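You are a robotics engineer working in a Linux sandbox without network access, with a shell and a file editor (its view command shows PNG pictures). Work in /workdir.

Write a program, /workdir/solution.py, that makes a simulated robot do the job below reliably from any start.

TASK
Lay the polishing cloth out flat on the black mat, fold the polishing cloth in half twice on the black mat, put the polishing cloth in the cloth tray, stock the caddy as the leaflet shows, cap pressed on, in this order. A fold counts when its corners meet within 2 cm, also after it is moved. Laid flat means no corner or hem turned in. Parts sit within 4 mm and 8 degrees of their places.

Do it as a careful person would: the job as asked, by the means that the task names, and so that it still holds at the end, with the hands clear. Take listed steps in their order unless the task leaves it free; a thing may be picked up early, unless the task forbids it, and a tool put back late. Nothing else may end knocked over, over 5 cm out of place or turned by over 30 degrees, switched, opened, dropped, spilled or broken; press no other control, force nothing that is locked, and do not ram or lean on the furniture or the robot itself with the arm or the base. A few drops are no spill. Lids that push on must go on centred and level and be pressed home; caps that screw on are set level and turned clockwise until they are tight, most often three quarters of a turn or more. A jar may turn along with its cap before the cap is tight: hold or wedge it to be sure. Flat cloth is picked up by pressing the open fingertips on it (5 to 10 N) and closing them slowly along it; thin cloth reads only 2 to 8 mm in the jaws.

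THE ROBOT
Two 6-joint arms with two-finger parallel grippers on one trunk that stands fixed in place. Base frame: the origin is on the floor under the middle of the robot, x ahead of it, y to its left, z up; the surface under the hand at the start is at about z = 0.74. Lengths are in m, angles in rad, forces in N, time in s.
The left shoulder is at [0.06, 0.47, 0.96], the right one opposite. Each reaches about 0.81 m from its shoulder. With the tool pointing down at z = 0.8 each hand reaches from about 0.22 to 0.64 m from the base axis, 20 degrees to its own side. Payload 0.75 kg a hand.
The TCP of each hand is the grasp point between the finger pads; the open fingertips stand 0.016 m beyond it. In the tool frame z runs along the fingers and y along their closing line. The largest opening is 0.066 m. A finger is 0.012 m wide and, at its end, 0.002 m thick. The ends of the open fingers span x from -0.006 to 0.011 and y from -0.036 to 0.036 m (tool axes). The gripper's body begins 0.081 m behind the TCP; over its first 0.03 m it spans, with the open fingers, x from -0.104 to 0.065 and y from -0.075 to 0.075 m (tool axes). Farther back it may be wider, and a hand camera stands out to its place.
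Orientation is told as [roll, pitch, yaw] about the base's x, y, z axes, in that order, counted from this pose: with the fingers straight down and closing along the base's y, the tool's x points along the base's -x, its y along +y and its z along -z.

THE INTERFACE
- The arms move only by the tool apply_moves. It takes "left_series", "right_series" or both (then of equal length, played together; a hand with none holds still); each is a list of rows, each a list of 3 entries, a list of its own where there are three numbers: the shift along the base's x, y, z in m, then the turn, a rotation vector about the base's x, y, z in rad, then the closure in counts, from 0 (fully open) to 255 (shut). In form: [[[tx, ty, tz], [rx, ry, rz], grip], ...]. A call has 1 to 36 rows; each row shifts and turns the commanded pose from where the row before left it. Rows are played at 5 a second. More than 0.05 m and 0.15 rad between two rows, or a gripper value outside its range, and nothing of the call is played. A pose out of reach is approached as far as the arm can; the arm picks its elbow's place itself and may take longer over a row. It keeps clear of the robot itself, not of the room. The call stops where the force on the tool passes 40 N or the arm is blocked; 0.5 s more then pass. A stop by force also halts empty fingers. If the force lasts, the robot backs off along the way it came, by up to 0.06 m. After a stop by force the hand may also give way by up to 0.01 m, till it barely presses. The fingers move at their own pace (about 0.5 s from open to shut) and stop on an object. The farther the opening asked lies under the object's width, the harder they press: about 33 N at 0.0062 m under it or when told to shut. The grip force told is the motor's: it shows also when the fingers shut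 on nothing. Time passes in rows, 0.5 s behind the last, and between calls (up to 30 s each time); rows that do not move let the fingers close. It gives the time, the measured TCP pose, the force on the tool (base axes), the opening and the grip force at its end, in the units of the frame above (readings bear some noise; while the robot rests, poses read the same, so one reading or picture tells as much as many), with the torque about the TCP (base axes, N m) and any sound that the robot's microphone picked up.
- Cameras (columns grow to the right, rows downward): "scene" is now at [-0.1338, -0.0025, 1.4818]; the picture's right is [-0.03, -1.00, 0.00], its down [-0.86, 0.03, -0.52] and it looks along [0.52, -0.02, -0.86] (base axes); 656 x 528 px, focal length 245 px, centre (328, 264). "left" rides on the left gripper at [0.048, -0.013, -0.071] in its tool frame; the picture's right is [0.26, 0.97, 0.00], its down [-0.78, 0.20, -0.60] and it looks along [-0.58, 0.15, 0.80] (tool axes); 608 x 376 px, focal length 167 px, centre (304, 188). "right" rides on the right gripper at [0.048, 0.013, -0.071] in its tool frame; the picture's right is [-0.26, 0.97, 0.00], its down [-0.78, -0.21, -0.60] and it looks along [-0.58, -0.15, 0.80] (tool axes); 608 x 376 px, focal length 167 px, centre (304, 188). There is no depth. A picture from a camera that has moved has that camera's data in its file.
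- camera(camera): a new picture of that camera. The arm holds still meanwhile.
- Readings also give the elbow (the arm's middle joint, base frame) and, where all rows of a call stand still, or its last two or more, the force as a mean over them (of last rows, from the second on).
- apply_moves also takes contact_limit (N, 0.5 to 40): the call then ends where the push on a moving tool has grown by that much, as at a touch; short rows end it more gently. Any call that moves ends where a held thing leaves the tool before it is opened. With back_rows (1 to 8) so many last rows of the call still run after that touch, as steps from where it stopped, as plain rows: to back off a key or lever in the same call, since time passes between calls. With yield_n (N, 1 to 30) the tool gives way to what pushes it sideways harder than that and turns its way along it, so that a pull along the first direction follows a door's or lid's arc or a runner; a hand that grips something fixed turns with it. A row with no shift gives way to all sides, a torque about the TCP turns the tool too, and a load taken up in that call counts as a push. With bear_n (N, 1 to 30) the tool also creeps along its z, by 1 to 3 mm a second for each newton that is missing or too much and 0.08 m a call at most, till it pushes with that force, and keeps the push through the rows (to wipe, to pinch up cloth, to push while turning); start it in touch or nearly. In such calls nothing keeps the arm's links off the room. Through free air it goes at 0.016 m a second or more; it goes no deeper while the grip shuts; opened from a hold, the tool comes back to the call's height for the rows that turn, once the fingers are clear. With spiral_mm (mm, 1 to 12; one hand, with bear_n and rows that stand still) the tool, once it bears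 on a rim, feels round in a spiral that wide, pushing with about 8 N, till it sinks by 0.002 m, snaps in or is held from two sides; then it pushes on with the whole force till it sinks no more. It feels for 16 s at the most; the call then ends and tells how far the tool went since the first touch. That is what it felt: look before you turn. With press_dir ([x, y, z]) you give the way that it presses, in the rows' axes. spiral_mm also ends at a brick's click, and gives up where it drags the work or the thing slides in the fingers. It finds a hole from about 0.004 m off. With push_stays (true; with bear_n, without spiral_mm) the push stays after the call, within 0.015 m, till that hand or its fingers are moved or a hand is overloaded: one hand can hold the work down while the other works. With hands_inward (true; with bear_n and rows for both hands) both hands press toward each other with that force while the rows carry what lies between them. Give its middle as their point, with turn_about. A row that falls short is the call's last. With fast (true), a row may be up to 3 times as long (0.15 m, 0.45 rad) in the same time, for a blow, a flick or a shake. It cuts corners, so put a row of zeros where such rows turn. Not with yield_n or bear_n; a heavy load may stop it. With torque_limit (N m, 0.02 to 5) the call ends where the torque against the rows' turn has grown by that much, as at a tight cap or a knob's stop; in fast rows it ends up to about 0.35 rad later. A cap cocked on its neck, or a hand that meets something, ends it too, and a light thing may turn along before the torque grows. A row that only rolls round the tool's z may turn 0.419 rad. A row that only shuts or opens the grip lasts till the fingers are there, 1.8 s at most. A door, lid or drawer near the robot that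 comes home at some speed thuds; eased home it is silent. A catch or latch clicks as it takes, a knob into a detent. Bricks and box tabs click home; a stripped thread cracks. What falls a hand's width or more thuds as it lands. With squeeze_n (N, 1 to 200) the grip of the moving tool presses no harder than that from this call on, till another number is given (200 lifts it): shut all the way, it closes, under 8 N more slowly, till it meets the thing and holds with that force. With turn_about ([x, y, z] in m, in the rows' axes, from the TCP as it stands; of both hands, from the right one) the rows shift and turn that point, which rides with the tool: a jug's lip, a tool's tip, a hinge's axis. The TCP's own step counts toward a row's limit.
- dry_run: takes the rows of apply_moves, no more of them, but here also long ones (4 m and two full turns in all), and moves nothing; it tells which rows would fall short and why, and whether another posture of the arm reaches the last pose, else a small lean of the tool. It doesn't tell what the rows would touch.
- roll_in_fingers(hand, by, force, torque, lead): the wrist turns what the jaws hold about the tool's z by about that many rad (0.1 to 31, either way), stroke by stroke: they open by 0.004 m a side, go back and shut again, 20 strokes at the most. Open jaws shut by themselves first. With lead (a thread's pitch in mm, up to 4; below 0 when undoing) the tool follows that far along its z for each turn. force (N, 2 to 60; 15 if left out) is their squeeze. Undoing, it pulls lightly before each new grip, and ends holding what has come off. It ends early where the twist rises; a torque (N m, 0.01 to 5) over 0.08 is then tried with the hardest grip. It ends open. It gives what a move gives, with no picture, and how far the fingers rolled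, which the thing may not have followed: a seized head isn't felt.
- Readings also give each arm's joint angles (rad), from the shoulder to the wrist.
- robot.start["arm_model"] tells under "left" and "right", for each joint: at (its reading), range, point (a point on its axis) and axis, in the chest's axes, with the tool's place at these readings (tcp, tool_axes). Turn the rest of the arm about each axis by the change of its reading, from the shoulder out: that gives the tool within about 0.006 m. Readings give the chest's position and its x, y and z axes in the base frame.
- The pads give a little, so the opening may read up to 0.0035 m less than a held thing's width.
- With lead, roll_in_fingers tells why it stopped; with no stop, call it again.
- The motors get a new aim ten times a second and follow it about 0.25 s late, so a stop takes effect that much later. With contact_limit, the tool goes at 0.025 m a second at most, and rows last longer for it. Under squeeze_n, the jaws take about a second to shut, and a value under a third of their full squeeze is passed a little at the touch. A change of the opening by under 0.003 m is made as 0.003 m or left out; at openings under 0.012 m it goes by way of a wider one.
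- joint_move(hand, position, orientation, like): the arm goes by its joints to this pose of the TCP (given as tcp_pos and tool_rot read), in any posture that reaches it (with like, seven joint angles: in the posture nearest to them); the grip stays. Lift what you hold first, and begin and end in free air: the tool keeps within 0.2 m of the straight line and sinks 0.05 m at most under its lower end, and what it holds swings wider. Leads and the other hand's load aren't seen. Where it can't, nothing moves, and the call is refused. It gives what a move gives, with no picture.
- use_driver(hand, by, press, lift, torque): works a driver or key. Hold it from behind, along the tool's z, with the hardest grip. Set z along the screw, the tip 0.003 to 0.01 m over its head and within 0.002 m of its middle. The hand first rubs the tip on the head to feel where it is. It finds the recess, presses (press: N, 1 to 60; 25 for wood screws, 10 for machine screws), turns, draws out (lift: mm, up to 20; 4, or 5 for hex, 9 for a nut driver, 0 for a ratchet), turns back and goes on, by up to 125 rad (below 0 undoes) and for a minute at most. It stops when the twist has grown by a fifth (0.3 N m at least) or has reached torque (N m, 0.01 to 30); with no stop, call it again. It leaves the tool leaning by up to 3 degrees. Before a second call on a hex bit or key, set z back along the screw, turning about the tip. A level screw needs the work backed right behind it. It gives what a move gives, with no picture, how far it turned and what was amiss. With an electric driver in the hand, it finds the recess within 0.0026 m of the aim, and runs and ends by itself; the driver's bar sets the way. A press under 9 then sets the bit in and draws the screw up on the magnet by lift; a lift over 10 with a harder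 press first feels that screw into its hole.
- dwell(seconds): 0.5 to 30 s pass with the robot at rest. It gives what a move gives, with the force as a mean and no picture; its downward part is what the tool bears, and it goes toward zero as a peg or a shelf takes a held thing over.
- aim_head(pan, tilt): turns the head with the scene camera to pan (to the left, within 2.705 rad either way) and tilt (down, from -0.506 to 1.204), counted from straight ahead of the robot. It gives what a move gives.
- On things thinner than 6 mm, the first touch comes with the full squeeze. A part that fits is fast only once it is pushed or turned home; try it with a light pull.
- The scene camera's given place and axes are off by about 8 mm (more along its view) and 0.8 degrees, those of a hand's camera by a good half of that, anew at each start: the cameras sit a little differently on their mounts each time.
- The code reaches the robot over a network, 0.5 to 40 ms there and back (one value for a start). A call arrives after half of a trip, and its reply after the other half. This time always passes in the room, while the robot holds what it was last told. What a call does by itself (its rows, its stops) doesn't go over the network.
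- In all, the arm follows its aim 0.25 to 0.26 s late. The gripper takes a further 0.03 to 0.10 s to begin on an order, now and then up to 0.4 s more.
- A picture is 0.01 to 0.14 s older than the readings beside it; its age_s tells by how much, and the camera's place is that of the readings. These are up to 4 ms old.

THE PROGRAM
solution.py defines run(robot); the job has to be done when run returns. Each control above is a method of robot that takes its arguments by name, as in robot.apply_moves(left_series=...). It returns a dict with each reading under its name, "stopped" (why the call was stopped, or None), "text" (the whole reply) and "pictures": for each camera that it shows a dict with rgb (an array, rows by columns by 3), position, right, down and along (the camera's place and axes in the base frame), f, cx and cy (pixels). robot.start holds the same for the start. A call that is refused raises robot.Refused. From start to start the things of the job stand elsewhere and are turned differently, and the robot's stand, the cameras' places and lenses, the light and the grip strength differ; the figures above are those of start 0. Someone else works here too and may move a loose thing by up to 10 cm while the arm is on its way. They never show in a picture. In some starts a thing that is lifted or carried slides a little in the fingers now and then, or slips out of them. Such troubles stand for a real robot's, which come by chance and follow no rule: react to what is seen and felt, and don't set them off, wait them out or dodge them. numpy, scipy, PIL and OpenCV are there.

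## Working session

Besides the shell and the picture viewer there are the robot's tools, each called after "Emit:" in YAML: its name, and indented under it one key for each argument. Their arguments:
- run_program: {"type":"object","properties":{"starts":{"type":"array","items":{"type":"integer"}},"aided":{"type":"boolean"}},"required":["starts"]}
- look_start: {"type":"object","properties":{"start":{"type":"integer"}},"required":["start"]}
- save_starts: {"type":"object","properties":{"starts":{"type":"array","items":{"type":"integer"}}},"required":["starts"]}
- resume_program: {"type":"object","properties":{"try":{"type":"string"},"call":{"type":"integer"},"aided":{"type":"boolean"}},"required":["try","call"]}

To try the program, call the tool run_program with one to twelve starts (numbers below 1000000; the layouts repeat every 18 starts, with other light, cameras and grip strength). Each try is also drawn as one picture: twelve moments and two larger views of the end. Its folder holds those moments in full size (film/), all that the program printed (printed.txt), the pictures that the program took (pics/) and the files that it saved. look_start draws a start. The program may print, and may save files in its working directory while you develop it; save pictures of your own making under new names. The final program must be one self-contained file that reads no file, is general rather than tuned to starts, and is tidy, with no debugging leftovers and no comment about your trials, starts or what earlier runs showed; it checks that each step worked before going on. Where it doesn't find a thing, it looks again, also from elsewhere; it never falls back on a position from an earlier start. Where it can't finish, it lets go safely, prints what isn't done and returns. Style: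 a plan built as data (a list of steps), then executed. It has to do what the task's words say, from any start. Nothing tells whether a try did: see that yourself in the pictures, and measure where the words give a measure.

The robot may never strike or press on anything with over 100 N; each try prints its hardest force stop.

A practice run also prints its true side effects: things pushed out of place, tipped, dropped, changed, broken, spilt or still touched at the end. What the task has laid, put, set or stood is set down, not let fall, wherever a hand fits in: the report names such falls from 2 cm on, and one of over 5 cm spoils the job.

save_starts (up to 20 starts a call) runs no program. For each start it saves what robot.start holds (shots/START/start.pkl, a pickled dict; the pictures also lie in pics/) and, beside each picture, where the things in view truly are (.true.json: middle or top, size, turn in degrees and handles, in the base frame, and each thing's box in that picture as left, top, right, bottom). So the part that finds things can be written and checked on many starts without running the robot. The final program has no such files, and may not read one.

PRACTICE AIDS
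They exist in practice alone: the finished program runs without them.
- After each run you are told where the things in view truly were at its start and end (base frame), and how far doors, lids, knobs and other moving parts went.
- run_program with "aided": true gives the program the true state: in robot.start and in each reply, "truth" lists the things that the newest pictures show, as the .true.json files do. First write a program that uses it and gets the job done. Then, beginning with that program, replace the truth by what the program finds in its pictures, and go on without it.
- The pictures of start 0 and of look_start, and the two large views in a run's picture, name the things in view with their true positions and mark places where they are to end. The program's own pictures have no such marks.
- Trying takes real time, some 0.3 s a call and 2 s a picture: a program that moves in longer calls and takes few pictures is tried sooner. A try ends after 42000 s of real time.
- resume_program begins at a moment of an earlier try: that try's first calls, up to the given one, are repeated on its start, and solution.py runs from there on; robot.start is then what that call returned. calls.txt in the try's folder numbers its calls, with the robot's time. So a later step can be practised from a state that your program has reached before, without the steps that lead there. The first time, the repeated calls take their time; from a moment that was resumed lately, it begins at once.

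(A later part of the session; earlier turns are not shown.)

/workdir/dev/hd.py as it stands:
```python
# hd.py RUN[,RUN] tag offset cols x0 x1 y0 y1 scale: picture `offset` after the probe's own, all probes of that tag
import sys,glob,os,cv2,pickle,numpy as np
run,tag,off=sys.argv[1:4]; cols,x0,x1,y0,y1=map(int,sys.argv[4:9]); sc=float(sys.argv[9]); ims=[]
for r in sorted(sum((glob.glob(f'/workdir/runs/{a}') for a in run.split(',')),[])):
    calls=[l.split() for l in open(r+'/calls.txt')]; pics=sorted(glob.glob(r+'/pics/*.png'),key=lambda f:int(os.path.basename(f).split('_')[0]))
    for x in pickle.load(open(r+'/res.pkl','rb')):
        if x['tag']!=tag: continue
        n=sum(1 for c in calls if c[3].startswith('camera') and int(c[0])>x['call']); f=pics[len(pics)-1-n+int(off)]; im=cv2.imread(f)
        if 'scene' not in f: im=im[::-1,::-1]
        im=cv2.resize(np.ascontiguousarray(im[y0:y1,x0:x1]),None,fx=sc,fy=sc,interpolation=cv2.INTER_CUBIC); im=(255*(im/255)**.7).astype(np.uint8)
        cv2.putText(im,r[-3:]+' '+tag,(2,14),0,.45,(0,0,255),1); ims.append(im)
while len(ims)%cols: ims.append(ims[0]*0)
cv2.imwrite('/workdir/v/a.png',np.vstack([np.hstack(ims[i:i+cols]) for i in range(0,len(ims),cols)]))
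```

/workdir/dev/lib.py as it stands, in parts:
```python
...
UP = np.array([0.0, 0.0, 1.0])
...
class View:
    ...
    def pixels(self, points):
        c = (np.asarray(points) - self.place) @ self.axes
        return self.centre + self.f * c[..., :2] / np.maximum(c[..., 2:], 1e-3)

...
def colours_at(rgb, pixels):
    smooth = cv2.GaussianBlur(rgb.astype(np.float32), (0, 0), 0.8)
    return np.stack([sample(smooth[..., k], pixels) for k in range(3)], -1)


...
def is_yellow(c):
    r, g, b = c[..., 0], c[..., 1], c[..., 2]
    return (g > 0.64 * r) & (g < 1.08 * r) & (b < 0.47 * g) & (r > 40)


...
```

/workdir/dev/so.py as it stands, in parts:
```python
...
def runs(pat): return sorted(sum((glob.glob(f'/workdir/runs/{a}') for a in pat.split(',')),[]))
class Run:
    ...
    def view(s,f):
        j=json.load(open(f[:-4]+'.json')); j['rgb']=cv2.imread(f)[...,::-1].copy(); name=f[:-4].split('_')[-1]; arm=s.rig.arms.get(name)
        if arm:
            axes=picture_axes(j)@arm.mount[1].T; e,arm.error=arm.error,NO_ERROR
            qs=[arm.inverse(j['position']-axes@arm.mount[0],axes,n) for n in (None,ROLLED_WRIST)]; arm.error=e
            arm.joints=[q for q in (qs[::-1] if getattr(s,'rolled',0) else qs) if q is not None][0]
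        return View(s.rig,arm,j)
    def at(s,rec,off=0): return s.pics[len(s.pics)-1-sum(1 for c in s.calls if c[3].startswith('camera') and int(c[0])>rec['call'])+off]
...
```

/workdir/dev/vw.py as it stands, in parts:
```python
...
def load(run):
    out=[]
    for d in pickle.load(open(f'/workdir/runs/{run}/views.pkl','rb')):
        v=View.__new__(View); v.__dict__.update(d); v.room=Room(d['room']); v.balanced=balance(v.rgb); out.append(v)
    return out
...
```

```bash
cd /workdir; rm -f v/lock*
```

```text
(no output)
```

Emit:
run_program:
  starts: [415,417,418,420,421,422,423,424,425,426,427,428]
  aided: true

```text
start 415: the program ran to its end; ended at 295 s after 214 calls; force stops 0; side effects: none; picture: runs/107_start415/film.png
truly, at the start (base frame, m): polishing cloth middle [0.363, 0.262, 0.742], its own corners [[0.219, 0.43, 0.741], [0.197, 0.129, 0.738], [0.5, 0.102, 0.744], [0.522, 0.401, 0.741]], 100% lying open; black mat top [0.455, -0.05, 0.742], turned -90.0 degrees; cloth tray top [0.397, -0.404, 0.744], turned -90.0 degrees; cleaning caddy middle [0.551, 0.267, 0.756], turned -114.0 degrees; dropper bottle middle [0.555, -0.472, 0.78], turned 18.0 degrees; dust blower middle [0.697, -0.512, 0.797], turned 58.0 degrees; swab tube middle [0.541, -0.601, 0.78], turned 134.0 degrees; dropper cap middle [0.569, -0.357, 0.75], turned -67.0 degrees; cloth tray middle [0.397, -0.404, 0.752], turned -90.0 degrees
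truly, at the end (base frame, m): polishing cloth middle [0.39, -0.406, 0.75], its own corners [[0.458, -0.332, 0.754], [0.455, -0.325, 0.745], [0.456, -0.325, 0.747], [0.444, -0.333, 0.748]], 26% lying open; black mat top [0.455, -0.05, 0.742], turned -90.0 degrees; cloth tray top [0.397, -0.404, 0.744], turned -90.0 degrees; cleaning caddy middle [0.551, 0.267, 0.756], turned -114.0 degrees; dropper bottle middle [0.555, -0.472, 0.78], turned 18.0 degrees; dust blower middle [0.697, -0.512, 0.797], turned 58.0 degrees; swab tube middle [0.541, -0.601, 0.78], turned 134.0 degrees; dropper cap middle [0.569, -0.357, 0.75], turned -67.0 degrees; cloth tray middle [0.397, -0.404, 0.752], turned -90.0 degrees
V1 | flat4 | turn@127 5,5 | t3/2 | t-14/2 | t-6/8 | s0.0 | f2@193 x 2 -11 6 y 2 -9 -19 W22 | w3.1 | tray@214 x 1 -11 3 y 0 -8 -7 W15 | []

start 417: the program ran to its end; ended at 307 s after 216 calls; force stops 0; side effects: none; picture: runs/107_start417/film.png
truly, at the start (base frame, m): polishing cloth middle [0.396, 0.272, 0.743], its own corners [[0.224, 0.409, 0.741], [0.261, 0.109, 0.743], [0.56, 0.15, 0.751], [0.527, 0.436, 0.741]], 100% lying open; black mat top [0.455, -0.05, 0.742], turned -90.0 degrees; cloth tray top [0.388, -0.415, 0.744], turned -90.0 degrees; cleaning caddy middle [0.555, 0.283, 0.756], turned -100.0 degrees; dropper bottle middle [0.709, -0.347, 0.78], turned -117.0 degrees; dust blower middle [0.411, -0.589, 0.797], turned 131.0 degrees; swab tube middle [0.656, -0.523, 0.78], turned -160.0 degrees; dropper cap middle [0.55, -0.29, 0.75], turned 29.0 degrees; cloth tray middle [0.388, -0.415, 0.752], turned -90.0 degrees
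truly, at the end (base frame, m): polishing cloth middle [0.382, -0.41, 0.749], its own corners [[0.448, -0.326, 0.755], [0.455, -0.345, 0.745], [0.457, -0.345, 0.747], [0.45, -0.335, 0.747]], 28% lying open; black mat top [0.455, -0.05, 0.742], turned -90.0 degrees; cloth tray top [0.388, -0.415, 0.744], turned -90.0 degrees; cleaning caddy middle [0.555, 0.283, 0.756], turned -100.0 degrees; dropper bottle middle [0.709, -0.347, 0.78], turned -117.0 degrees; dust blower middle [0.411, -0.589, 0.797], turned 131.0 degrees; swab tube middle [0.656, -0.523, 0.78], turned -160.0 degrees; dropper cap middle [0.55, -0.29, 0.75], turned 29.0 degrees; cloth tray middle [0.388, -0.415, 0.752], turned -90.0 degrees
V0 | flat4 | turn@132 2,3 | t-3/9 | s0.0 | f2@191 x 1 -10 -9 y 2 14 4 W28 | w2.7 | tray@216 x 2 -5 -7 y 0 10 19 W23 | []

start 418: the program ran to its end; ended at 378 s after 279 calls; force stops 0; side effects: none; picture: runs/107_start418/film.png
truly, at the start (base frame, m): polishing cloth middle [0.359, 0.364, 0.74], its own corners [[0.184, 0.476, 0.708], [0.245, 0.184, 0.741], [0.538, 0.256, 0.742], [0.463, 0.548, 0.741]], 100% lying open; black mat top [0.455, -0.05, 0.742], turned -90.0 degrees; cloth tray top [0.405, -0.406, 0.744], turned -100.0 degrees; cleaning caddy middle [0.551, 0.295, 0.756], turned 95.0 degrees; dropper bottle middle [0.582, -0.495, 0.78], turned 120.0 degrees; dust blower middle [0.616, -0.421, 0.797], turned -32.0 degrees; swab tube middle [0.551, -0.568, 0.78], turned 48.0 degrees; dropper cap middle [0.608, -0.346, 0.75], turned 62.0 degrees; cloth tray middle [0.405, -0.406, 0.752], turned -100.0 degrees
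truly, at the end (base frame, m): polishing cloth middle [0.398, -0.414, 0.749], its own corners [[0.48, -0.361, 0.757], [0.484, -0.355, 0.745], [0.486, -0.355, 0.748], [0.481, -0.374, 0.75]], 27% lying open; black mat top [0.455, -0.05, 0.742], turned -90.0 degrees; cloth tray top [0.405, -0.406, 0.744], turned -100.0 degrees; cleaning caddy middle [0.594, 0.298, 0.756], turned 95.0 degrees; dropper bottle middle [0.582, -0.495, 0.78], turned 120.0 degrees; dust blower middle [0.616, -0.421, 0.797], turned -32.0 degrees; swab tube middle [0.551, -0.568, 0.78], turned 48.0 degrees; dropper cap middle [0.608, -0.346, 0.75], turned 62.0 degrees; cloth tray middle [0.405, -0.406, 0.752], turned -100.0 degrees
V1 | flat4 | turn@160 8,6 | t-13/15 | s1.0 | t-2/6 | s0.0 | f2@255 x 3 -6 -13 y 3 -5 -2 W22 | w3.2 | tray@279 x 2 -3 -4 y 0 -19 -6 W20 | []

start 420: the program ran to its end; ended at 379 s after 296 calls; force stops 0; side effects: none; picture: runs/107_start420/film.png
truly, at the start (base frame, m): polishing cloth middle [0.333, 0.284, 0.739], its own corners [[0.195, 0.444, 0.712], [0.194, 0.141, 0.707], [0.476, 0.131, 0.744], [0.481, 0.433, 0.741]], 100% lying open; black mat top [0.455, -0.05, 0.742], turned -90.0 degrees; cloth tray top [0.365, -0.395, 0.744], turned -90.0 degrees; cleaning caddy middle [0.591, 0.314, 0.756], turned 40.0 degrees; dropper bottle middle [0.611, -0.399, 0.78], turned -141.0 degrees; dust blower middle [0.501, -0.579, 0.797], turned -57.0 degrees; swab tube middle [0.602, -0.299, 0.78], turned -66.0 degrees; cloth tray middle [0.365, -0.395, 0.752], turned -90.0 degrees
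truly, at the end (base frame, m): polishing cloth middle [0.394, -0.013, 0.745], its own corners [[0.249, 0.054, 0.743], [0.54, 0.06, 0.743], [0.532, 0.072, 0.745], [0.24, 0.045, 0.744]], 51% lying open; black mat top [0.455, -0.05, 0.742], turned -90.0 degrees; cloth tray top [0.365, -0.395, 0.744], turned -90.0 degrees; cleaning caddy middle [0.591, 0.314, 0.756], turned 40.0 degrees; dropper bottle middle [0.611, -0.399, 0.78], turned -141.0 degrees; dust blower middle [0.501, -0.579, 0.797], turned -57.0 degrees; swab tube middle [0.602, -0.299, 0.78], turned -66.0 degrees; dropper cap middle [0.647, -0.464, 0.75], turned -48.0 degrees; cloth tray middle [0.365, -0.395, 0.752], turned -90.0 degrees
Could not fold the cloth in half again: the fingers did not get both layers of the halved cloth.
V1 | flat4 | turn@127 7,6 | t-0/2 | t2/3 | t2/3 | s1.0 | t-14/-0 | t-14/-1 | t-14/-1 | s1.0 | t-14/0 | t-14/0 | t-14/0 | s1.0 | t-1/1 | t-14/0 | t-14/0 | s1.0 | FAIL@291 | f2 x -8 -300 -291 y 12 -16 -7 W300

start 421: the program ran to its end; ended at 304 s after 226 calls; force stops 0; side effects: none; picture: runs/107_start421/film.png
truly, at the start (base frame, m): polishing cloth middle [0.383, 0.274, 0.742], its own corners [[0.263, 0.46, 0.741], [0.201, 0.164, 0.74], [0.495, 0.096, 0.744], [0.547, 0.388, 0.775]], 100% lying open; black mat top [0.455, -0.05, 0.742], turned -90.0 degrees; cloth tray top [0.373, -0.416, 0.744], turned -93.0 degrees; cleaning caddy middle [0.571, 0.316, 0.756], turned 100.0 degrees; dropper bottle middle [0.59, -0.338, 0.78], turned 133.0 degrees; dust blower middle [0.572, -0.589, 0.797], turned -32.0 degrees; swab tube middle [0.599, -0.509, 0.78], turned -102.0 degrees; dropper cap middle [0.652, -0.345, 0.75], turned -81.0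 degrees; cloth tray middle [0.373, -0.416, 0.752], turned -93.0 degrees
truly, at the end (base frame, m): polishing cloth middle [0.369, -0.423, 0.749], its own corners [[0.437, -0.343, 0.75], [0.443, -0.35, 0.745], [0.446, -0.359, 0.748], [0.442, -0.36, 0.749]], 26% lying open; black mat top [0.455, -0.05, 0.742], turned -90.0 degrees; cloth tray top [0.373, -0.416, 0.744], turned -93.0 degrees; cleaning caddy middle [0.571, 0.316, 0.756], turned 100.0 degrees; dropper bottle middle [0.59, -0.338, 0.78], turned 133.0 degrees; dust blower middle [0.572, -0.589, 0.797], turned -32.0 degrees; swab tube middle [0.599, -0.509, 0.78], turned -102.0 degrees; dropper cap middle [0.652, -0.345, 0.75], turned -81.0 degrees; cloth tray middle [0.373, -0.416, 0.752], turned -93.0 degrees
V1 | flat4 | turn@134 5,3 | t-4/2 | t-8/5 | s0.0 | f2@201 x -1 -8 -8 y 2 2 6 W12 | w3.6 | tray@226 x 3 -1 -6 y -9 -10 7 W18 | []

start 422: the program ran to its end; ended at 302 s after 222 calls; force stops 0; side effects: none; picture: runs/107_start422/film.png
truly, at the start (base frame, m): polishing cloth middle [0.363, 0.347, 0.741], its own corners [[0.224, 0.52, 0.741], [0.193, 0.219, 0.736], [0.493, 0.181, 0.742], [0.525, 0.482, 0.741]], 100% lying open; black mat top [0.455, -0.05, 0.742], turned -90.0 degrees; cloth tray top [0.375, -0.396, 0.744], turned -87.0 degrees; cleaning caddy middle [0.609, 0.339, 0.756], turned 52.0 degrees; dropper bottle middle [0.566, -0.418, 0.78], turned 56.0 degrees; dust blower middle [0.505, -0.565, 0.797], turned -72.0 degrees; swab tube middle [0.727, -0.376, 0.78], turned 8.0 degrees; dropper cap middle [0.556, -0.346, 0.75], turned 36.0 degrees; cloth tray middle [0.375, -0.396, 0.752], turned -87.0 degrees
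truly, at the end (base frame, m): polishing cloth middle [0.366, -0.395, 0.749], its own corners [[0.411, -0.303, 0.75], [0.419, -0.308, 0.745], [0.422, -0.309, 0.747], [0.414, -0.311, 0.749]], 27% lying open; black mat top [0.455, -0.05, 0.742], turned -90.0 degrees; cloth tray top [0.375, -0.396, 0.744], turned -87.0 degrees; cleaning caddy middle [0.609, 0.339, 0.756], turned 52.0 degrees; dropper bottle middle [0.566, -0.418, 0.78], turned 56.0 degrees; dust blower middle [0.505, -0.565, 0.797], turned -72.0 degrees; swab tube middle [0.727, -0.376, 0.78], turned 8.0 degrees; dropper cap middle [0.556, -0.346, 0.75], turned 36.0 degrees; cloth tray middle [0.375, -0.396, 0.752], turned -87.0 degrees
V0 | flat4 | turn@139 6,4 | t-2/8 | s0.0 | f2@197 x 3 -7 -6 y 1 6 8 W12 | w3.7 | tray@222 x 3 -5 -8 y -1 -3 5 W13 | []

start 423: the program ran to its end; ended at 323 s after 230 calls; force stops 0; side effects: none; picture: runs/107_start423/film.png
truly, at the start (base frame, m): polishing cloth middle [0.35, 0.335, 0.74], its own corners [[0.223, 0.517, 0.741], [0.19, 0.22, 0.706], [0.468, 0.161, 0.743], [0.521, 0.458, 0.741]], 100% lying open; black mat top [0.455, -0.05, 0.742], turned -90.0 degrees; cloth tray top [0.394, -0.402, 0.744], turned -95.0 degrees; cleaning caddy middle [0.578, 0.24, 0.756], turned -138.0 degrees; dropper bottle middle [0.579, -0.333, 0.78], turned -178.0 degrees; dust blower middle [0.579, -0.467, 0.797], turned 62.0 degrees; swab tube middle [0.652, -0.556, 0.78], turned -134.0 degrees; dropper cap middle [0.582, -0.547, 0.75], turned -125.0 degrees; cloth tray middle [0.394, -0.402, 0.752], turned -95.0 degrees
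truly, at the end (base frame, m): polishing cloth middle [0.387, -0.408, 0.75], its own corners [[0.456, -0.341, 0.752], [0.451, -0.329, 0.745], [0.456, -0.332, 0.748], [0.451, -0.334, 0.75]], 26% lying open; black mat top [0.455, -0.05, 0.742], turned -90.0 degrees; cloth tray top [0.394, -0.402, 0.744], turned -95.0 degrees; cleaning caddy middle [0.578, 0.24, 0.756], turned -138.0 degrees; dropper bottle middle [0.579, -0.333, 0.78], turned -178.0 degrees; dust blower middle [0.579, -0.467, 0.797], turned 62.0 degrees; swab tube middle [0.652, -0.556, 0.78], turned -134.0 degrees; dropper cap middle [0.582, -0.547, 0.75], turned -125.0 degrees; cloth tray middle [0.394, -0.402, 0.752], turned -95.0 degrees
Could not fold the cloth in half: the cloth no longer lies flat.
V0 | flat4 | FAIL@93 | flat5 | turn@145 6,6 | t-4/9 | s0.0 | f2@206 x 5 -2 1 y -2 0 -9 W19 | w2.9 | tray@230 x 5 0 5 y -3 -5 -12 W15 | []

start 424: the program ran to its end; ended at 317 s after 230 calls; force stops 0; side effects: none; picture: runs/107_start424/film.png
truly, at the start (base frame, m): polishing cloth middle [0.418, 0.292, 0.743], its own corners [[0.298, 0.476, 0.741], [0.238, 0.181, 0.741], [0.534, 0.117, 0.744], [0.588, 0.389, 0.744]], 100% lying open; black mat top [0.455, -0.05, 0.742], turned -90.0 degrees; cloth tray top [0.408, -0.408, 0.744], turned -95.0 degrees; cleaning caddy middle [0.598, 0.298, 0.756], turned 126.0 degrees; dropper bottle middle [0.617, -0.411, 0.78], turned 164.0 degrees; dust blower middle [0.481, -0.591, 0.797], turned -20.0 degrees; swab tube middle [0.666, -0.576, 0.78], turned 98.0 degrees; dropper cap middle [0.685, -0.323, 0.75], turned 83.0 degrees; cloth tray middle [0.408, -0.408, 0.752], turned -95.0 degrees
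truly, at the end (base frame, m): polishing cloth middle [0.397, -0.418, 0.75], its own corners [[0.453, -0.331, 0.746], [0.464, -0.343, 0.745], [0.469, -0.35, 0.748], [0.457, -0.34, 0.748]], 27% lying open; black mat top [0.455, -0.05, 0.742], turned -90.0 degrees; cloth tray top [0.408, -0.408, 0.744], turned -95.0 degrees; cleaning caddy middle [0.598, 0.298, 0.756], turned 126.0 degrees; dropper bottle middle [0.617, -0.411, 0.78], turned 164.0 degrees; dust blower middle [0.481, -0.591, 0.797], turned -20.0 degrees; swab tube middle [0.666, -0.576, 0.78], turned 98.0 degrees; dropper cap middle [0.685, -0.323, 0.75], turned 83.0 degrees; cloth tray middle [0.408, -0.408, 0.752], turned -95.0 degrees
Could not fold the cloth in half: the cloth no longer lies flat.
V0 | flat4 | FAIL@91 | flat5 | turn@144 4,5 | t-4/7 | s0.0 | f2@206 x 3 -9 -7 y -4 6 7 W16 | w3.7 | tray@230 x 5 -7 -11 y -7 3 12 W25 | []

start 425: the program ran to its end; ended at 348 s after 240 calls; force stops 0; side effects: none; picture: runs/107_start425/film.png
truly, at the start (base frame, m): polishing cloth middle [0.35, 0.292, 0.74], its own corners [[0.216, 0.469, 0.741], [0.188, 0.169, 0.713], [0.475, 0.123, 0.742], [0.516, 0.422, 0.741]], 100% lying open; black mat top [0.455, -0.1, 0.742], turned -90.0 degrees; cloth tray top [0.373, -0.461, 0.744], turned -88.0 degrees; cleaning caddy middle [0.615, 0.242, 0.756], turned -178.0 degrees; dropper bottle middle [0.527, -0.577, 0.78], turned 100.0 degrees; dust blower middle [0.695, -0.478, 0.797], turned -38.0 degrees; swab tube middle [0.597, -0.456, 0.78], turned -54.0 degrees; dropper cap middle [0.632, -0.402, 0.75], turned -170.0 degrees; cloth tray middle [0.373, -0.461, 0.752], turned -88.0 degrees
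truly, at the end (base frame, m): polishing cloth middle [0.374, -0.472, 0.749], its own corners [[0.442, -0.393, 0.756], [0.453, -0.412, 0.745], [0.457, -0.415, 0.748], [0.45, -0.41, 0.748]], 27% lying open; black mat top [0.455, -0.1, 0.742], turned -90.0 degrees; cloth tray top [0.373, -0.461, 0.744], turned -88.0 degrees; cleaning caddy middle [0.615, 0.242, 0.756], turned -178.0 degrees; dropper bottle middle [0.527, -0.577, 0.78], turned 100.0 degrees; dust blower middle [0.695, -0.478, 0.797], turned -38.0 degrees; swab tube middle [0.597, -0.456, 0.78], turned -54.0 degrees; dropper cap middle [0.632, -0.402, 0.75], turned -170.0 degrees; cloth tray middle [0.373, -0.461, 0.752], turned -88.0 degrees
V1 | flat5 | turn@148 5,4 | t-4/2 | t-5/1 | t-6/1 | s0.0 | f2@216 x 3 -3 -5 y 1 -1 -6 W15 | w4.8 | tray@240 x 4 -3 -11 y -3 2 19 W28 | []

start 426: the program ran to its end; ended at 370 s after 262 calls; force stops 0; side effects: none; picture: runs/107_start426/film.png
truly, at the start (base frame, m): polishing cloth middle [0.349, 0.283, 0.74], its own corners [[0.189, 0.424, 0.716], [0.208, 0.123, 0.741], [0.51, 0.147, 0.742], [0.481, 0.448, 0.741]], 100% lying open; black mat top [0.455, -0.1, 0.742], turned -90.0 degrees; cloth tray top [0.368, -0.452, 0.744], turned -88.0 degrees; cleaning caddy middle [0.593, 0.322, 0.756], turned -171.0 degrees; dropper bottle middle [0.646, -0.459, 0.78], turned 123.0 degrees; dust blower middle [0.528, -0.578, 0.797], turned 176.0 degrees; swab tube middle [0.45, -0.627, 0.78], turned -31.0 degrees; dropper cap middle [0.686, -0.524, 0.75], turned -96.0 degrees; cloth tray middle [0.368, -0.452, 0.752], turned -88.0 degrees
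truly, at the end (base frame, m): polishing cloth middle [0.356, -0.453, 0.75], its own corners [[0.412, -0.374, 0.75], [0.422, -0.371, 0.745], [0.424, -0.37, 0.748], [0.405, -0.377, 0.748]], 27% lying open; black mat top [0.455, -0.1, 0.742], turned -90.0 degrees; cloth tray top [0.368, -0.452, 0.744], turned -88.0 degrees; cleaning caddy middle [0.593, 0.322, 0.756], turned -171.0 degrees; dropper bottle middle [0.646, -0.459, 0.78], turned 123.0 degrees; dust blower middle [0.528, -0.578, 0.797], turned 176.0 degrees; swab tube middle [0.45, -0.627, 0.78], turned -31.0 degrees; dropper cap middle [0.686, -0.524, 0.75], turned -96.0 degrees; cloth tray middle [0.368, -0.452, 0.752], turned -88.0 degrees
V1 | flat6 | turn@172 10,7 | t3/2 | t1/2 | t-7/7 | s0.0 | f2@238 x 4 -14 -5 y 2 1 -10 W18 | w3.1 | tray@262 x 2 -17 -10 y 1 -6 -3 W20 | []

start 427: the program ran to its end; ended at 330 s after 240 calls; force stops 0; side effects: none; picture: runs/107_start427/film.png
truly, at the start (base frame, m): polishing cloth middle [0.355, 0.367, 0.74], its own corners [[0.24, 0.557, 0.741], [0.191, 0.264, 0.702], [0.462, 0.185, 0.742], [0.533, 0.479, 0.741]], 100% lying open; black mat top [0.455, -0.05, 0.742], turned -90.0 degrees; cloth tray top [0.408, -0.308, 0.745], turned 87.0 degrees; cleaning caddy middle [0.537, 0.284, 0.756], turned -101.0 degrees; dropper bottle middle [0.512, -0.464, 0.78], turned 158.0 degrees; dust blower middle [0.656, -0.552, 0.797], turned 6.0 degrees; swab tube middle [0.441, -0.505, 0.78], turned -87.0 degrees; dropper cap middle [0.684, -0.435, 0.75], turned 91.0 degrees; cloth tray middle [0.408, -0.308, 0.753], turned 87.0 degrees
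truly, at the end (base frame, m): polishing cloth middle [0.411, -0.314, 0.751], its own corners [[0.497, -0.264, 0.751], [0.485, -0.241, 0.747], [0.488, -0.243, 0.75], [0.473, -0.244, 0.752]], 26% lying open; black mat top [0.455, -0.05, 0.742], turned -90.0 degrees; cloth tray top [0.408, -0.308, 0.745], turned 87.0 degrees; cleaning caddy middle [0.578, 0.275, 0.756], turned -101.0 degrees; dropper bottle middle [0.512, -0.464, 0.78], turned 158.0 degrees; dust blower middle [0.656, -0.552, 0.797], turned 6.0 degrees; swab tube middle [0.441, -0.505, 0.78], turned -87.0 degrees; dropper cap middle [0.684, -0.435, 0.75], turned 91.0 degrees; cloth tray middle [0.408, -0.308, 0.753], turned 87.0 degrees
V0 | flat4 | turn@154 6,4 | t-4/7 | s0.0 | f2@215 x 4 -12 -7 y -1 1 4 W16 | w3.2 | tray@240 x 3 -12 12 y -2 -3 -23 W31 | []

start 428: the program ran to its end; ended at 401 s after 293 calls; force stops 0; side effects: none; picture: runs/107_start428/film.png
truly, at the start (base frame, m): polishing cloth middle [0.339, 0.299, 0.74], its own corners [[0.195, 0.463, 0.726], [0.191, 0.161, 0.712], [0.479, 0.142, 0.745], [0.492, 0.444, 0.741]], 100% lying open; black mat top [0.455, -0.05, 0.742], turned -90.0 degrees; cloth tray top [0.373, -0.397, 0.744], turned -94.0 degrees; cleaning caddy middle [0.558, 0.228, 0.757], turned 66.0 degrees; dropper bottle middle [0.442, -0.601, 0.78], turned -68.0 degrees; dust blower middle [0.59, -0.461, 0.797], turned 141.0 degrees; swab tube middle [0.623, -0.374, 0.78], turned 97.0 degrees; dropper cap middle [0.529, -0.528, 0.75], turned -117.0 degrees; cloth tray middle [0.373, -0.397, 0.752], turned -94.0 degrees
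truly, at the end (base frame, m): polishing cloth middle [0.412, -0.027, 0.744], its own corners [[0.251, 0.022, 0.743], [0.546, 0.067, 0.743], [0.549, 0.065, 0.746], [0.254, 0.019, 0.745]], 52% lying open; black mat top [0.455, -0.05, 0.742], turned -90.0 degrees; cloth tray top [0.373, -0.397, 0.744], turned -94.0 degrees; cleaning caddy middle [0.551, 0.259, 0.756], turned 65.0 degrees; dropper bottle middle [0.442, -0.601, 0.78], turned -68.0 degrees; dust blower middle [0.59, -0.461, 0.797], turned 141.0 degrees; swab tube middle [0.623, -0.374, 0.78], turned 97.0 degrees; dropper cap middle [0.529, -0.528, 0.75], turned -117.0 degrees; cloth tray middle [0.373, -0.397, 0.752], turned -94.0 degrees
Could not fold the cloth in half again: the fingers did not get both layers of the halved cloth.
V0 | flat4 | turn@150 4,5 | t1/8 | s0.7 | t-0/8 | s0.9 | t-2/8 | s1.0 | t-1/8 | s0.9 | FAIL@288 | f2 x 3 -292 -295 y -2 -46 -43 W301
```

```bash
cd /workdir; python3 dev/hd.py '107_*428' in 1 4 200 420 130 300 2; cp v/a.png v/b.png;  python3 dev/hd.py '107_*428' lifted -1 4 200 420 130 300 2; cp v/a.png v/c.png; python3 dev/hd.py '107_*428' front 0 4 200 420 130 300 2; python3 -c "
import cv2,numpy as np
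cv2.imwrite('/workdir/v/a.png',np.vstack([cv2.imread('/workdir/v/%s.png'%k) for k in 'abc']))"; cat dev/tv.py
```

```text
# tv.py RUN stage[,stage] cols half [tag]: top views centred on the cloth at the recorded stage ends
import sys,glob,json,os,cv2,pickle,numpy as np
run,stages,cols,half=sys.argv[1],sys.argv[2].split(','),int(sys.argv[3]),float(sys.argv[4]); ims=[]; N=1900//cols
for st in stages:
  for r in sorted(glob.glob(f'/workdir/runs/{run}')):
    if not os.path.exists(r+'/res.pkl'): continue
    rec=[x for x in pickle.load(open(r+'/res.pkl','rb')) if x['stage']==st.split(':')[0] and x['tag']==(st+':end').split(':')[1]]
    if not rec: continue
    calls=[l.split() for l in open(r+'/calls.txt') if l.split() and l.split()[0].isdigit()]
    pics=sorted(glob.glob(r+'/pics/*.png'),key=lambda f:int(os.path.basename(f).split('_')[0]))
    n=sum(1 for c in calls if c[3].startswith('camera') and int(c[0])>rec[-1]['call']); f=pics[len(pics)-1-n]
    j=json.load(open(f[:-4]+'.json')); im=cv2.imread(f)
    def top(c,half,N):
        X,Y=np.meshgrid(np.linspace(c[0]+half,c[0]-half,N),np.linspace(c[1]+half,c[1]-half,N),indexing='ij'); P=np.dstack([X,Y,X*0+.747])-j['position']
        c3=P@np.array([j['right'],j['down'],j['along']]).T
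        return cv2.remap(im,(c3[...,:2]/c3[...,2:]*j['f']+[j['cx']-.5,j['cy']-.5]).astype(np.float32),None,cv2.INTER_CUBIC),X,Y
    o,X,Y=top(rec[-1]['c'].mean(0),.25,100); o=o.astype(float); m=(o[...,1]>.64*o[...,2])&(o[...,1]<1.08*o[...,2])&(o[...,0]<.47*o[...,1])&(o[...,2]>60)
    o=top((np.median(X[m]),np.median(Y[m])),half,N)[0]; cv2.putText(o,r[-3:]+' '+st,(4,14),0,.45,(0,0,255),2); ims.append(o)
while len(ims)%cols: ims.append(ims[0]*0)
cv2.imwrite('/workdir/v/a.png',np.vstack([np.hstack(ims[i:i+cols]) for i in range(0,len(ims),cols)]))
```

View /workdir/v/a.png

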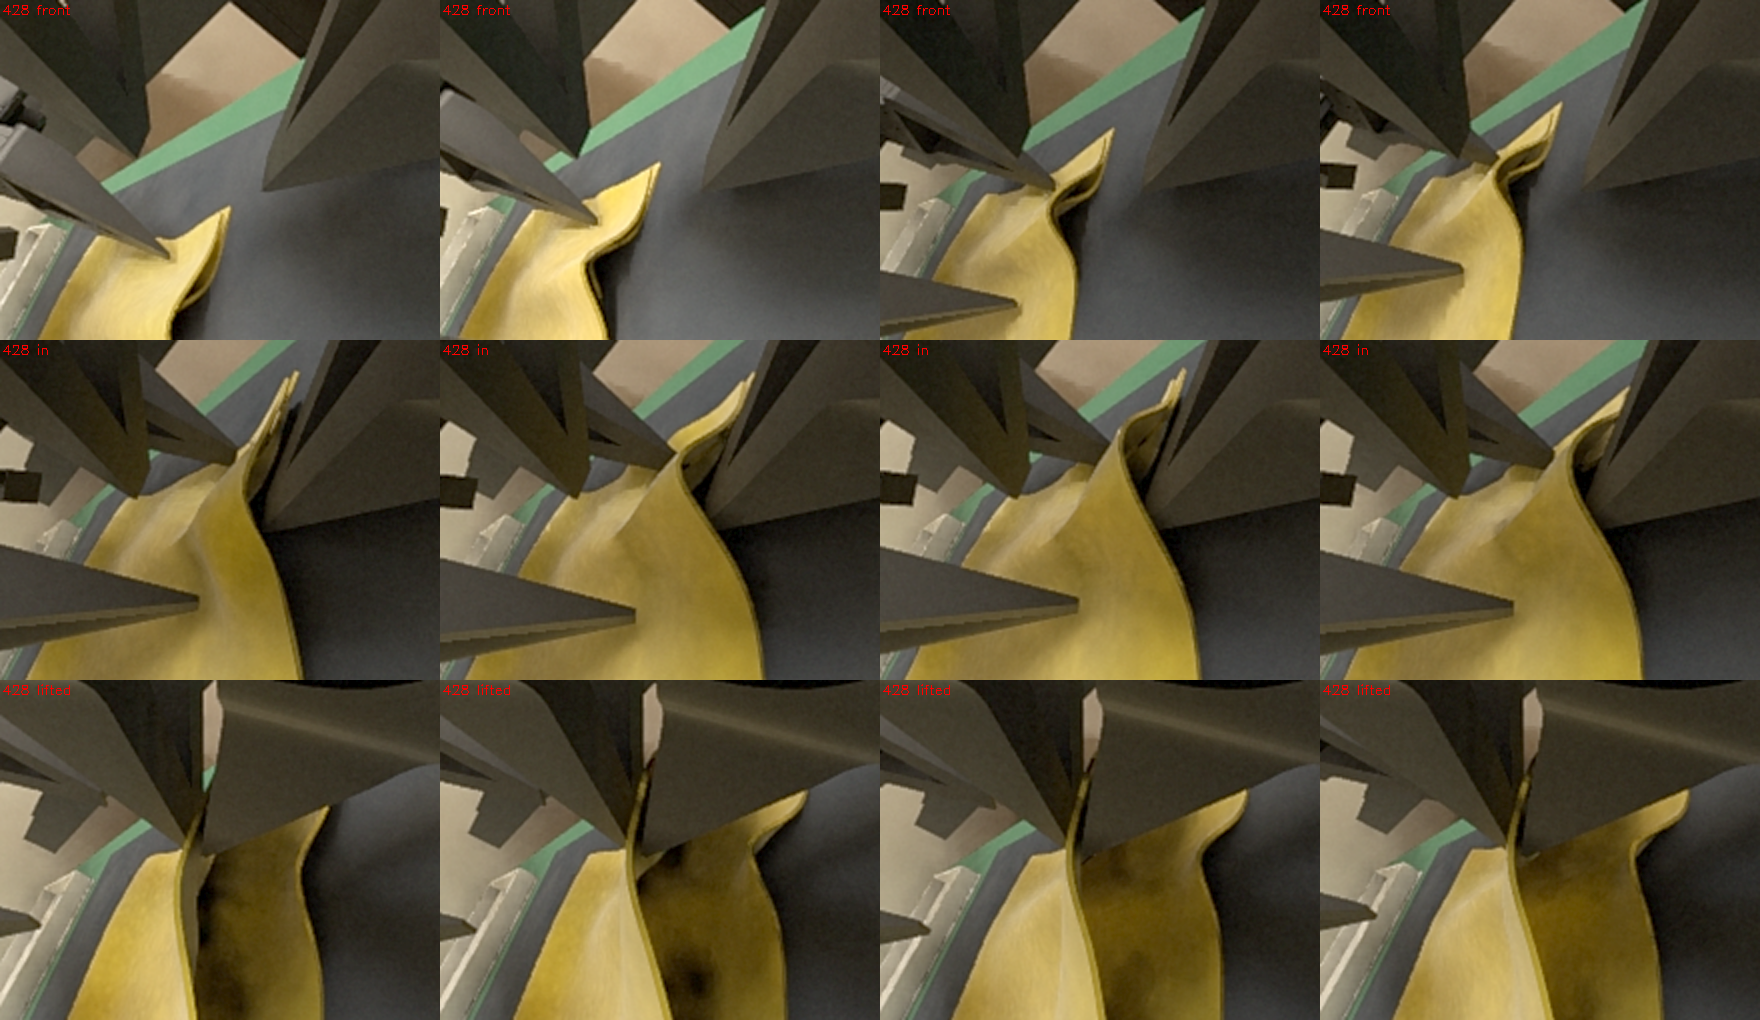

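```bash
cd /workdir; python3 dev/tv.py '107_*' f2,tray 8 0.11; cp v/a.png v/b.png; python3 dev/hd.py '107_*' held 1 5 150 460 60 330 1.2
```

```text
(no output)
```

View /workdir/v/b.png

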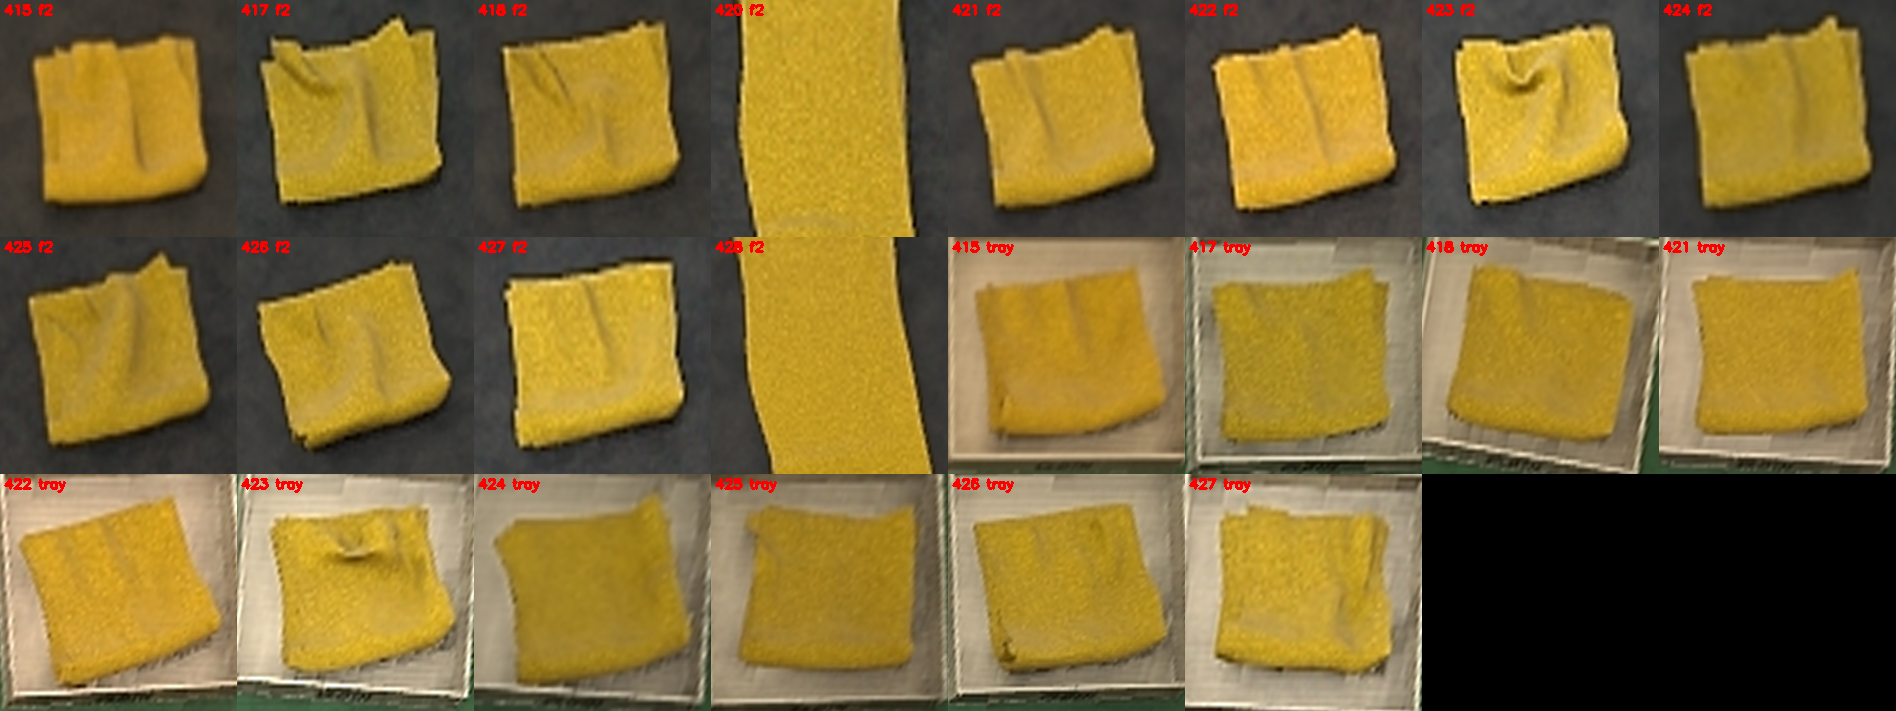

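View /workdir/v/a.png

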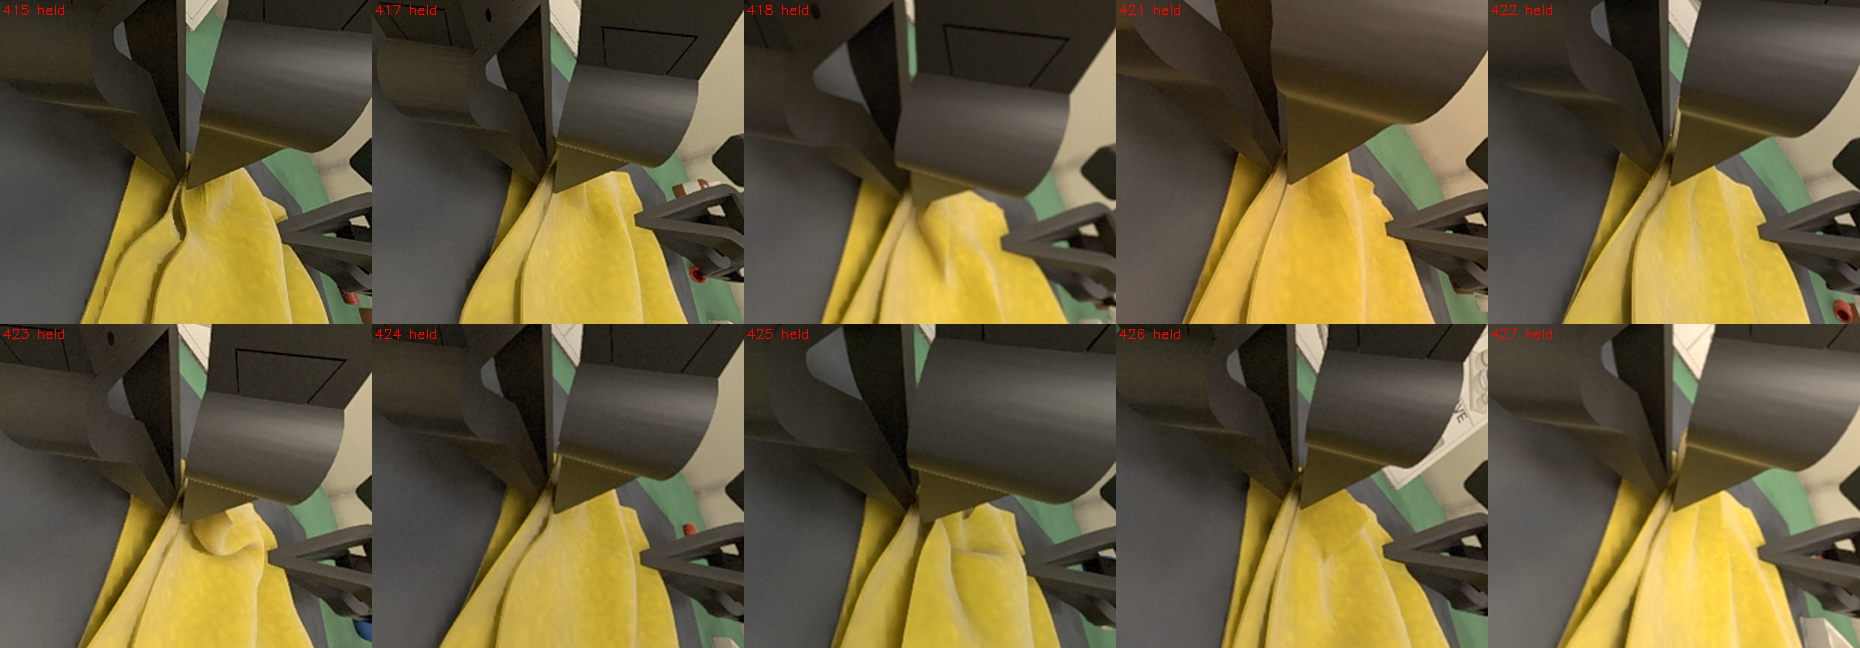

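```bash
cd /workdir
cat > dev/r7.py <<'E'
import sys,glob,pickle,numpy as np
mm=lambda v:' '.join('%3d'%round(x*1e3) for x in v)
for r in sorted(sum((glob.glob(f'/workdir/runs/{a}') for a in sys.argv[1:]),[])):
    try: R={(x['stage'],x['tag']):x for x in pickle.load(open(r+'/res.pkl','rb'))}
    except FileNotFoundError: continue
    if ('f2','held') not in R: continue
    o=r[-3:]; b=R['f2','before']; s=R['f2','spine']; h=R['f2','held']; e=R['f2','end']; i=R['f2','in']
    o+=' seen-true near '+mm((b['extra'][0]-b['c'][0])[:2])+' far '+mm((s['extra'][3]-s['c'][1])[:2])
    o+=' | spine L3 '+mm(s['c'][3]-s['L'])+' L4 '+mm(s['c'][0]-s['L'])+' | held L3 '+mm(h['c'][3]-h['L'])+' L4 '+mm(h['c'][0]-h['L'])+' L1 '+mm((h['c'][1]-h['L'])[:2])
    o+=' | moved L1 '+mm((h['c'][1]-s['c'][1])[:2])+' rel L3 '+mm((e['c'][3]-h['c'][3])[:2])+' L4 '+mm((e['c'][0]-h['c'][0])[:2])+' span %d %d'%((s['L']-s['R'])[1]*1e3,(h['L']-h['R'])[1]*1e3)+' w %.1f %.1f'%(h['w'][0]*1e3,h['w'][1]*1e3)
    print(o)
E
python3 dev/r7.py '105_*' '107_*'
```

```text
375 seen-true near  -3  -3 far   7  -4 | spine L3 -43  10  11 L4 -44  14   3 | held L3  32  27   7 L4  32   8  29 L1  30  39 | moved L1  -2   6 rel L3   0  10 L4   4  20 span 95 93 w 2.5 2.2
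376 seen-true near   1   0 far   3  -1 | spine L3 -37  12   4 L4 -27  15   6 | held L3  33  12   9 L4  12  10  26 L1  29  30 | moved L1   0   3 rel L3  -3  16 L4  15  19 span 98 98 w 2.4 2.1
379 seen-true near  -1  -1 far   1  -2 | spine L3 -45  15   3 L4 -40  23  -8 | held L3  28  31  -2 L4  44  11  17 L1  41  29 | moved L1   1  -1 rel L3   5   5 L4   3   9 span 96 95 w 2.3 2.1
381 seen-true near  -2  -1 far   5   0 | spine L3 -41  18  -6 L4 -45  19 -15 | held L3  32  27  -3 L4 -76 -47  14 L1  34  29 | moved L1   1   1 rel L3   4   5 L4  -6  12 span 99 97 w 1.8 2.4
385 seen-true near   0   0 far   3  -3 | spine L3 -45  12  -1 L4 -45  17   2 | held L3  41  20   2 L4  43  22   5 L1  38  27 | moved L1   2   0 rel L3   3   1 L4   3   4 span 94 95 w 2.3 2.7
386 seen-true near  -2  -1 far  -4   0 | spine L3 -41  22  -4 L4 -44  20 -11 | held L3  24  34   0 L4  49  12  16 L1  43  30 | moved L1   0   3 rel L3   3  10 L4  -9  23 span 95 94 w 2.3 2.0
387 seen-true near  -1   0 far   2   1 | spine L3 -32   9   6 L4 -33  14  -1 | held L3  27  12   9 L4  25   7  22 L1  29  32 | moved L1   0   5 rel L3  -2  15 L4   0  19 span 101 99 w 2.5 2.0
388 seen-true near  -2   0 far   4  -5 | spine L3 -26  10   3 L4 -18  11   5 | held L3  20   6  14 L4  15   0  16 L1  28  33 | moved L1   2   1 rel L3  -3  21 L4   0  19 span 100 99 w 2.2 2.0
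389 seen-true near  -3  -2 far   2  -3 | spine L3 -40  12   1 L4 -39  19   3 | held L3  36  15  10 L4  36  21  17 L1  28  32 | moved L1  -1   1 rel L3  -1  13 L4   2  11 span 97 94 w 2.2 2.2
393 seen-true near   0   1 far   3  -2 | spine L3 -34  13   1 L4 -33  22  -4 | held L3  29   7  14 L4  33  10  22 L1  43  24 | moved L1   8  -1 rel L3  -1  20 L4   0  20 span 100 101 w 2.4 2.1
415 seen-true near  -3  -2 far   4   0 | spine L3 -16   2   2 L4 -12  15  -8 | held L3  10   3   3 L4  26  -2   4 L1  26  24 | moved L1   1   0 rel L3   2  16 L4   3  11 span 95 93 w 2.6 2.6
417 seen-true near  -2   0 far  -3   2 | spine L3 -44  11  13 L4 -44  15   7 | held L3  29  29  -1 L4  40  10  20 L1  47  19 | moved L1   3  -1 rel L3   5   7 L4  -4  16 span 96 97 w 2.5 1.9
418 seen-true near   3   4 far   3   3 | spine L3 -28   9   5 L4 -29  13  -4 | held L3  21   8  12 L4  20   6  18 L1  28  23 | moved L1   2   2 rel L3   0  10 L4  -6  15 span 93 92 w 2.3 2.3
421 seen-true near  -1  -3 far  -2   1 | spine L3 -32   6   5 L4 -23  18  -3 | held L3  27  11   8 L4  27  12  12 L1  33  25 | moved L1   2   2 rel L3  -4  18 L4  -4  21 span 99 100 w 2.4 2.2
422 seen-true near  -2  -2 far   2   0 | spine L3 -40   8   8 L4 -41  18   8 | held L3  32  19  17 L4  40  13  15 L1  39  27 | moved L1   3   2 rel L3  -2  17 L4  -9  25 span 98 98 w 2.2 2.0
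423 seen-true near  -1   0 far   3  -4 | spine L3 -41   7  10 L4 -39  19  -8 | held L3  37  14  13 L4  13   9  34 L1  39  31 | moved L1   2   2 rel L3   0  17 L4  27  12 span 100 97 w 2.2 2.4
424 seen-true near  -3  -3 far  -1  -2 | spine L3 -40  16   6 L4 -37  23   5 | held L3  35  19  15 L4  39  18  18 L1  43  26 | moved L1   2   0 rel L3  -2  16 L4  -4  18 span 95 96 w 2.2 2.0
425 seen-true near  -2  -3 far   1   0 | spine L3 -30   6   6 L4 -26  10  -4 | held L3  23  14   8 L4  26  11   4 L1  25  26 | moved L1  -2   4 rel L3  -3  12 L4  -8  10 span 98 99 w 2.2 2.0
426 seen-true near  -2  -2 far   4   1 | spine L3 -22   9   6 L4 -25   4  -3 | held L3  13   9  11 L4  21  -2  11 L1  22  27 | moved L1  -3   3 rel L3  -7  22 L4  -6  22 span 94 93 w 2.4 2.2
427 seen-true near  -2  -2 far   2  -1 | spine L3 -39  13   9 L4 -35  24  -7 | held L3  32  13  14 L4  37   2  23 L1  41  27 | moved L1   5   2 rel L3  -3  16 L4  -3  30 span 99 99 w 2.4 2.4
```

```bash
cd /workdir; cat > dev/r8.py <<'E'
from so import *
mm=lambda v:' '.join('%3d'%round(x*1e3) for x in v)
for r in runs(sys.argv[1]):
    R=Run(r); R.rolled=1
    for k,x in enumerate(R.res):
        if x['tag']=='in':
            f=R.res[k-1]; aside,room,mouth,along=f['extra']; out=np.cross(UP,along); v=R.view(R.at(f,0))
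            pts=mouth+np.array([0.04,0.05,0.06])[:,None,None]*along+np.arange(0.02,-0.02,-0.0005)[:,None]*out+0.001*UP
            y=0.02-0.0005*is_yellow(colours_at(v.rgb,v.pixels(pts))).argmax(1)
            b=[q for q in R.res[:k] if q['tag']=='before'][-1]; c=b['c']
            true_hem=c[0]+(c[1]-c[0])*((mouth-c[0])@along)/((c[1]-c[0])@along)
            print(r[-3:],'true hem - mouth',mm([(true_hem-mouth)@out]),'L sees hem',mm(y),'tip-mouth',mm([(x['L']-mouth)@out,(x['L']-mouth)[2]]),'share %.1f'%R.res[k+1]['extra'][0])
E
python3 dev/r8.py '107_*'
```

```text
415 true hem - mouth  -1 L sees hem  -2   4  10 tip-mouth -28  16 share 0.0
417 true hem - mouth  -1 L sees hem   9  18  20 tip-mouth -28  17 share 0.0
418 true hem - mouth  -8 L sees hem   3  12  20 tip-mouth -28  17 share 1.0
418 true hem - mouth  -5 L sees hem  20  20  20 tip-mouth -29  17 share 0.0
420 true hem - mouth  -1 L sees hem   3   8  13 tip-mouth -28  16 share 1.0
420 true hem - mouth  -2 L sees hem   7   8  12 tip-mouth  13  23 share 1.0
420 true hem - mouth  16 L sees hem  18  17  16 tip-mouth -15  36 share 1.0
420 true hem - mouth   6 L sees hem  10  10   8 tip-mouth -25  35 share 1.0
421 true hem - mouth   0 L sees hem  -1   7  14 tip-mouth -29  17 share 0.0
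422 true hem - mouth   1 L sees hem  -1   5  12 tip-mouth -30  17 share 0.0
423 true hem - mouth  -4 L sees hem   2   8  12 tip-mouth -28  16 share 0.0
424 true hem - mouth   1 L sees hem   2   8  16 tip-mouth -32  16 share 0.0
425 true hem - mouth  -1 L sees hem   3  10  16 tip-mouth -28  16 share 0.0
426 true hem - mouth  -2 L sees hem  -1   1   7 tip-mouth -30  18 share 0.0
427 true hem - mouth   0 L sees hem   3   9  15 tip-mouth -28  17 share 0.0
428 true hem - mouth  -1 L sees hem   3   9  16 tip-mouth -29  17 share 0.7
428 true hem - mouth   0 L sees hem   2   9  17 tip-mouth -29  16 share 0.9
428 true hem - mouth  -2 L sees hem   1   2   7 tip-mouth -28  17 share 1.0
428 true hem - mouth   0 L sees hem   2   3   5 tip-mouth -28  16 share 0.9
```

```bash
cd /workdir; python3 dev/hd.py '107_*417,107_*42[2347],107_*428' in 1 5 220 400 130 290 2; cp v/a.png v/b.png;  python3 dev/hd.py '107_*417,107_*42[2347],107_*428' lifted -1 5 220 400 130 290 2; python3 -c "
import cv2,numpy as np
a,b=[cv2.imread('/workdir/v/%s.png'%k) for k in 'ba']; cv2.imwrite('/workdir/v/a.png',np.vstack([a[:320],b[:320],a[320:]]))"
```

```text
(no output)
```

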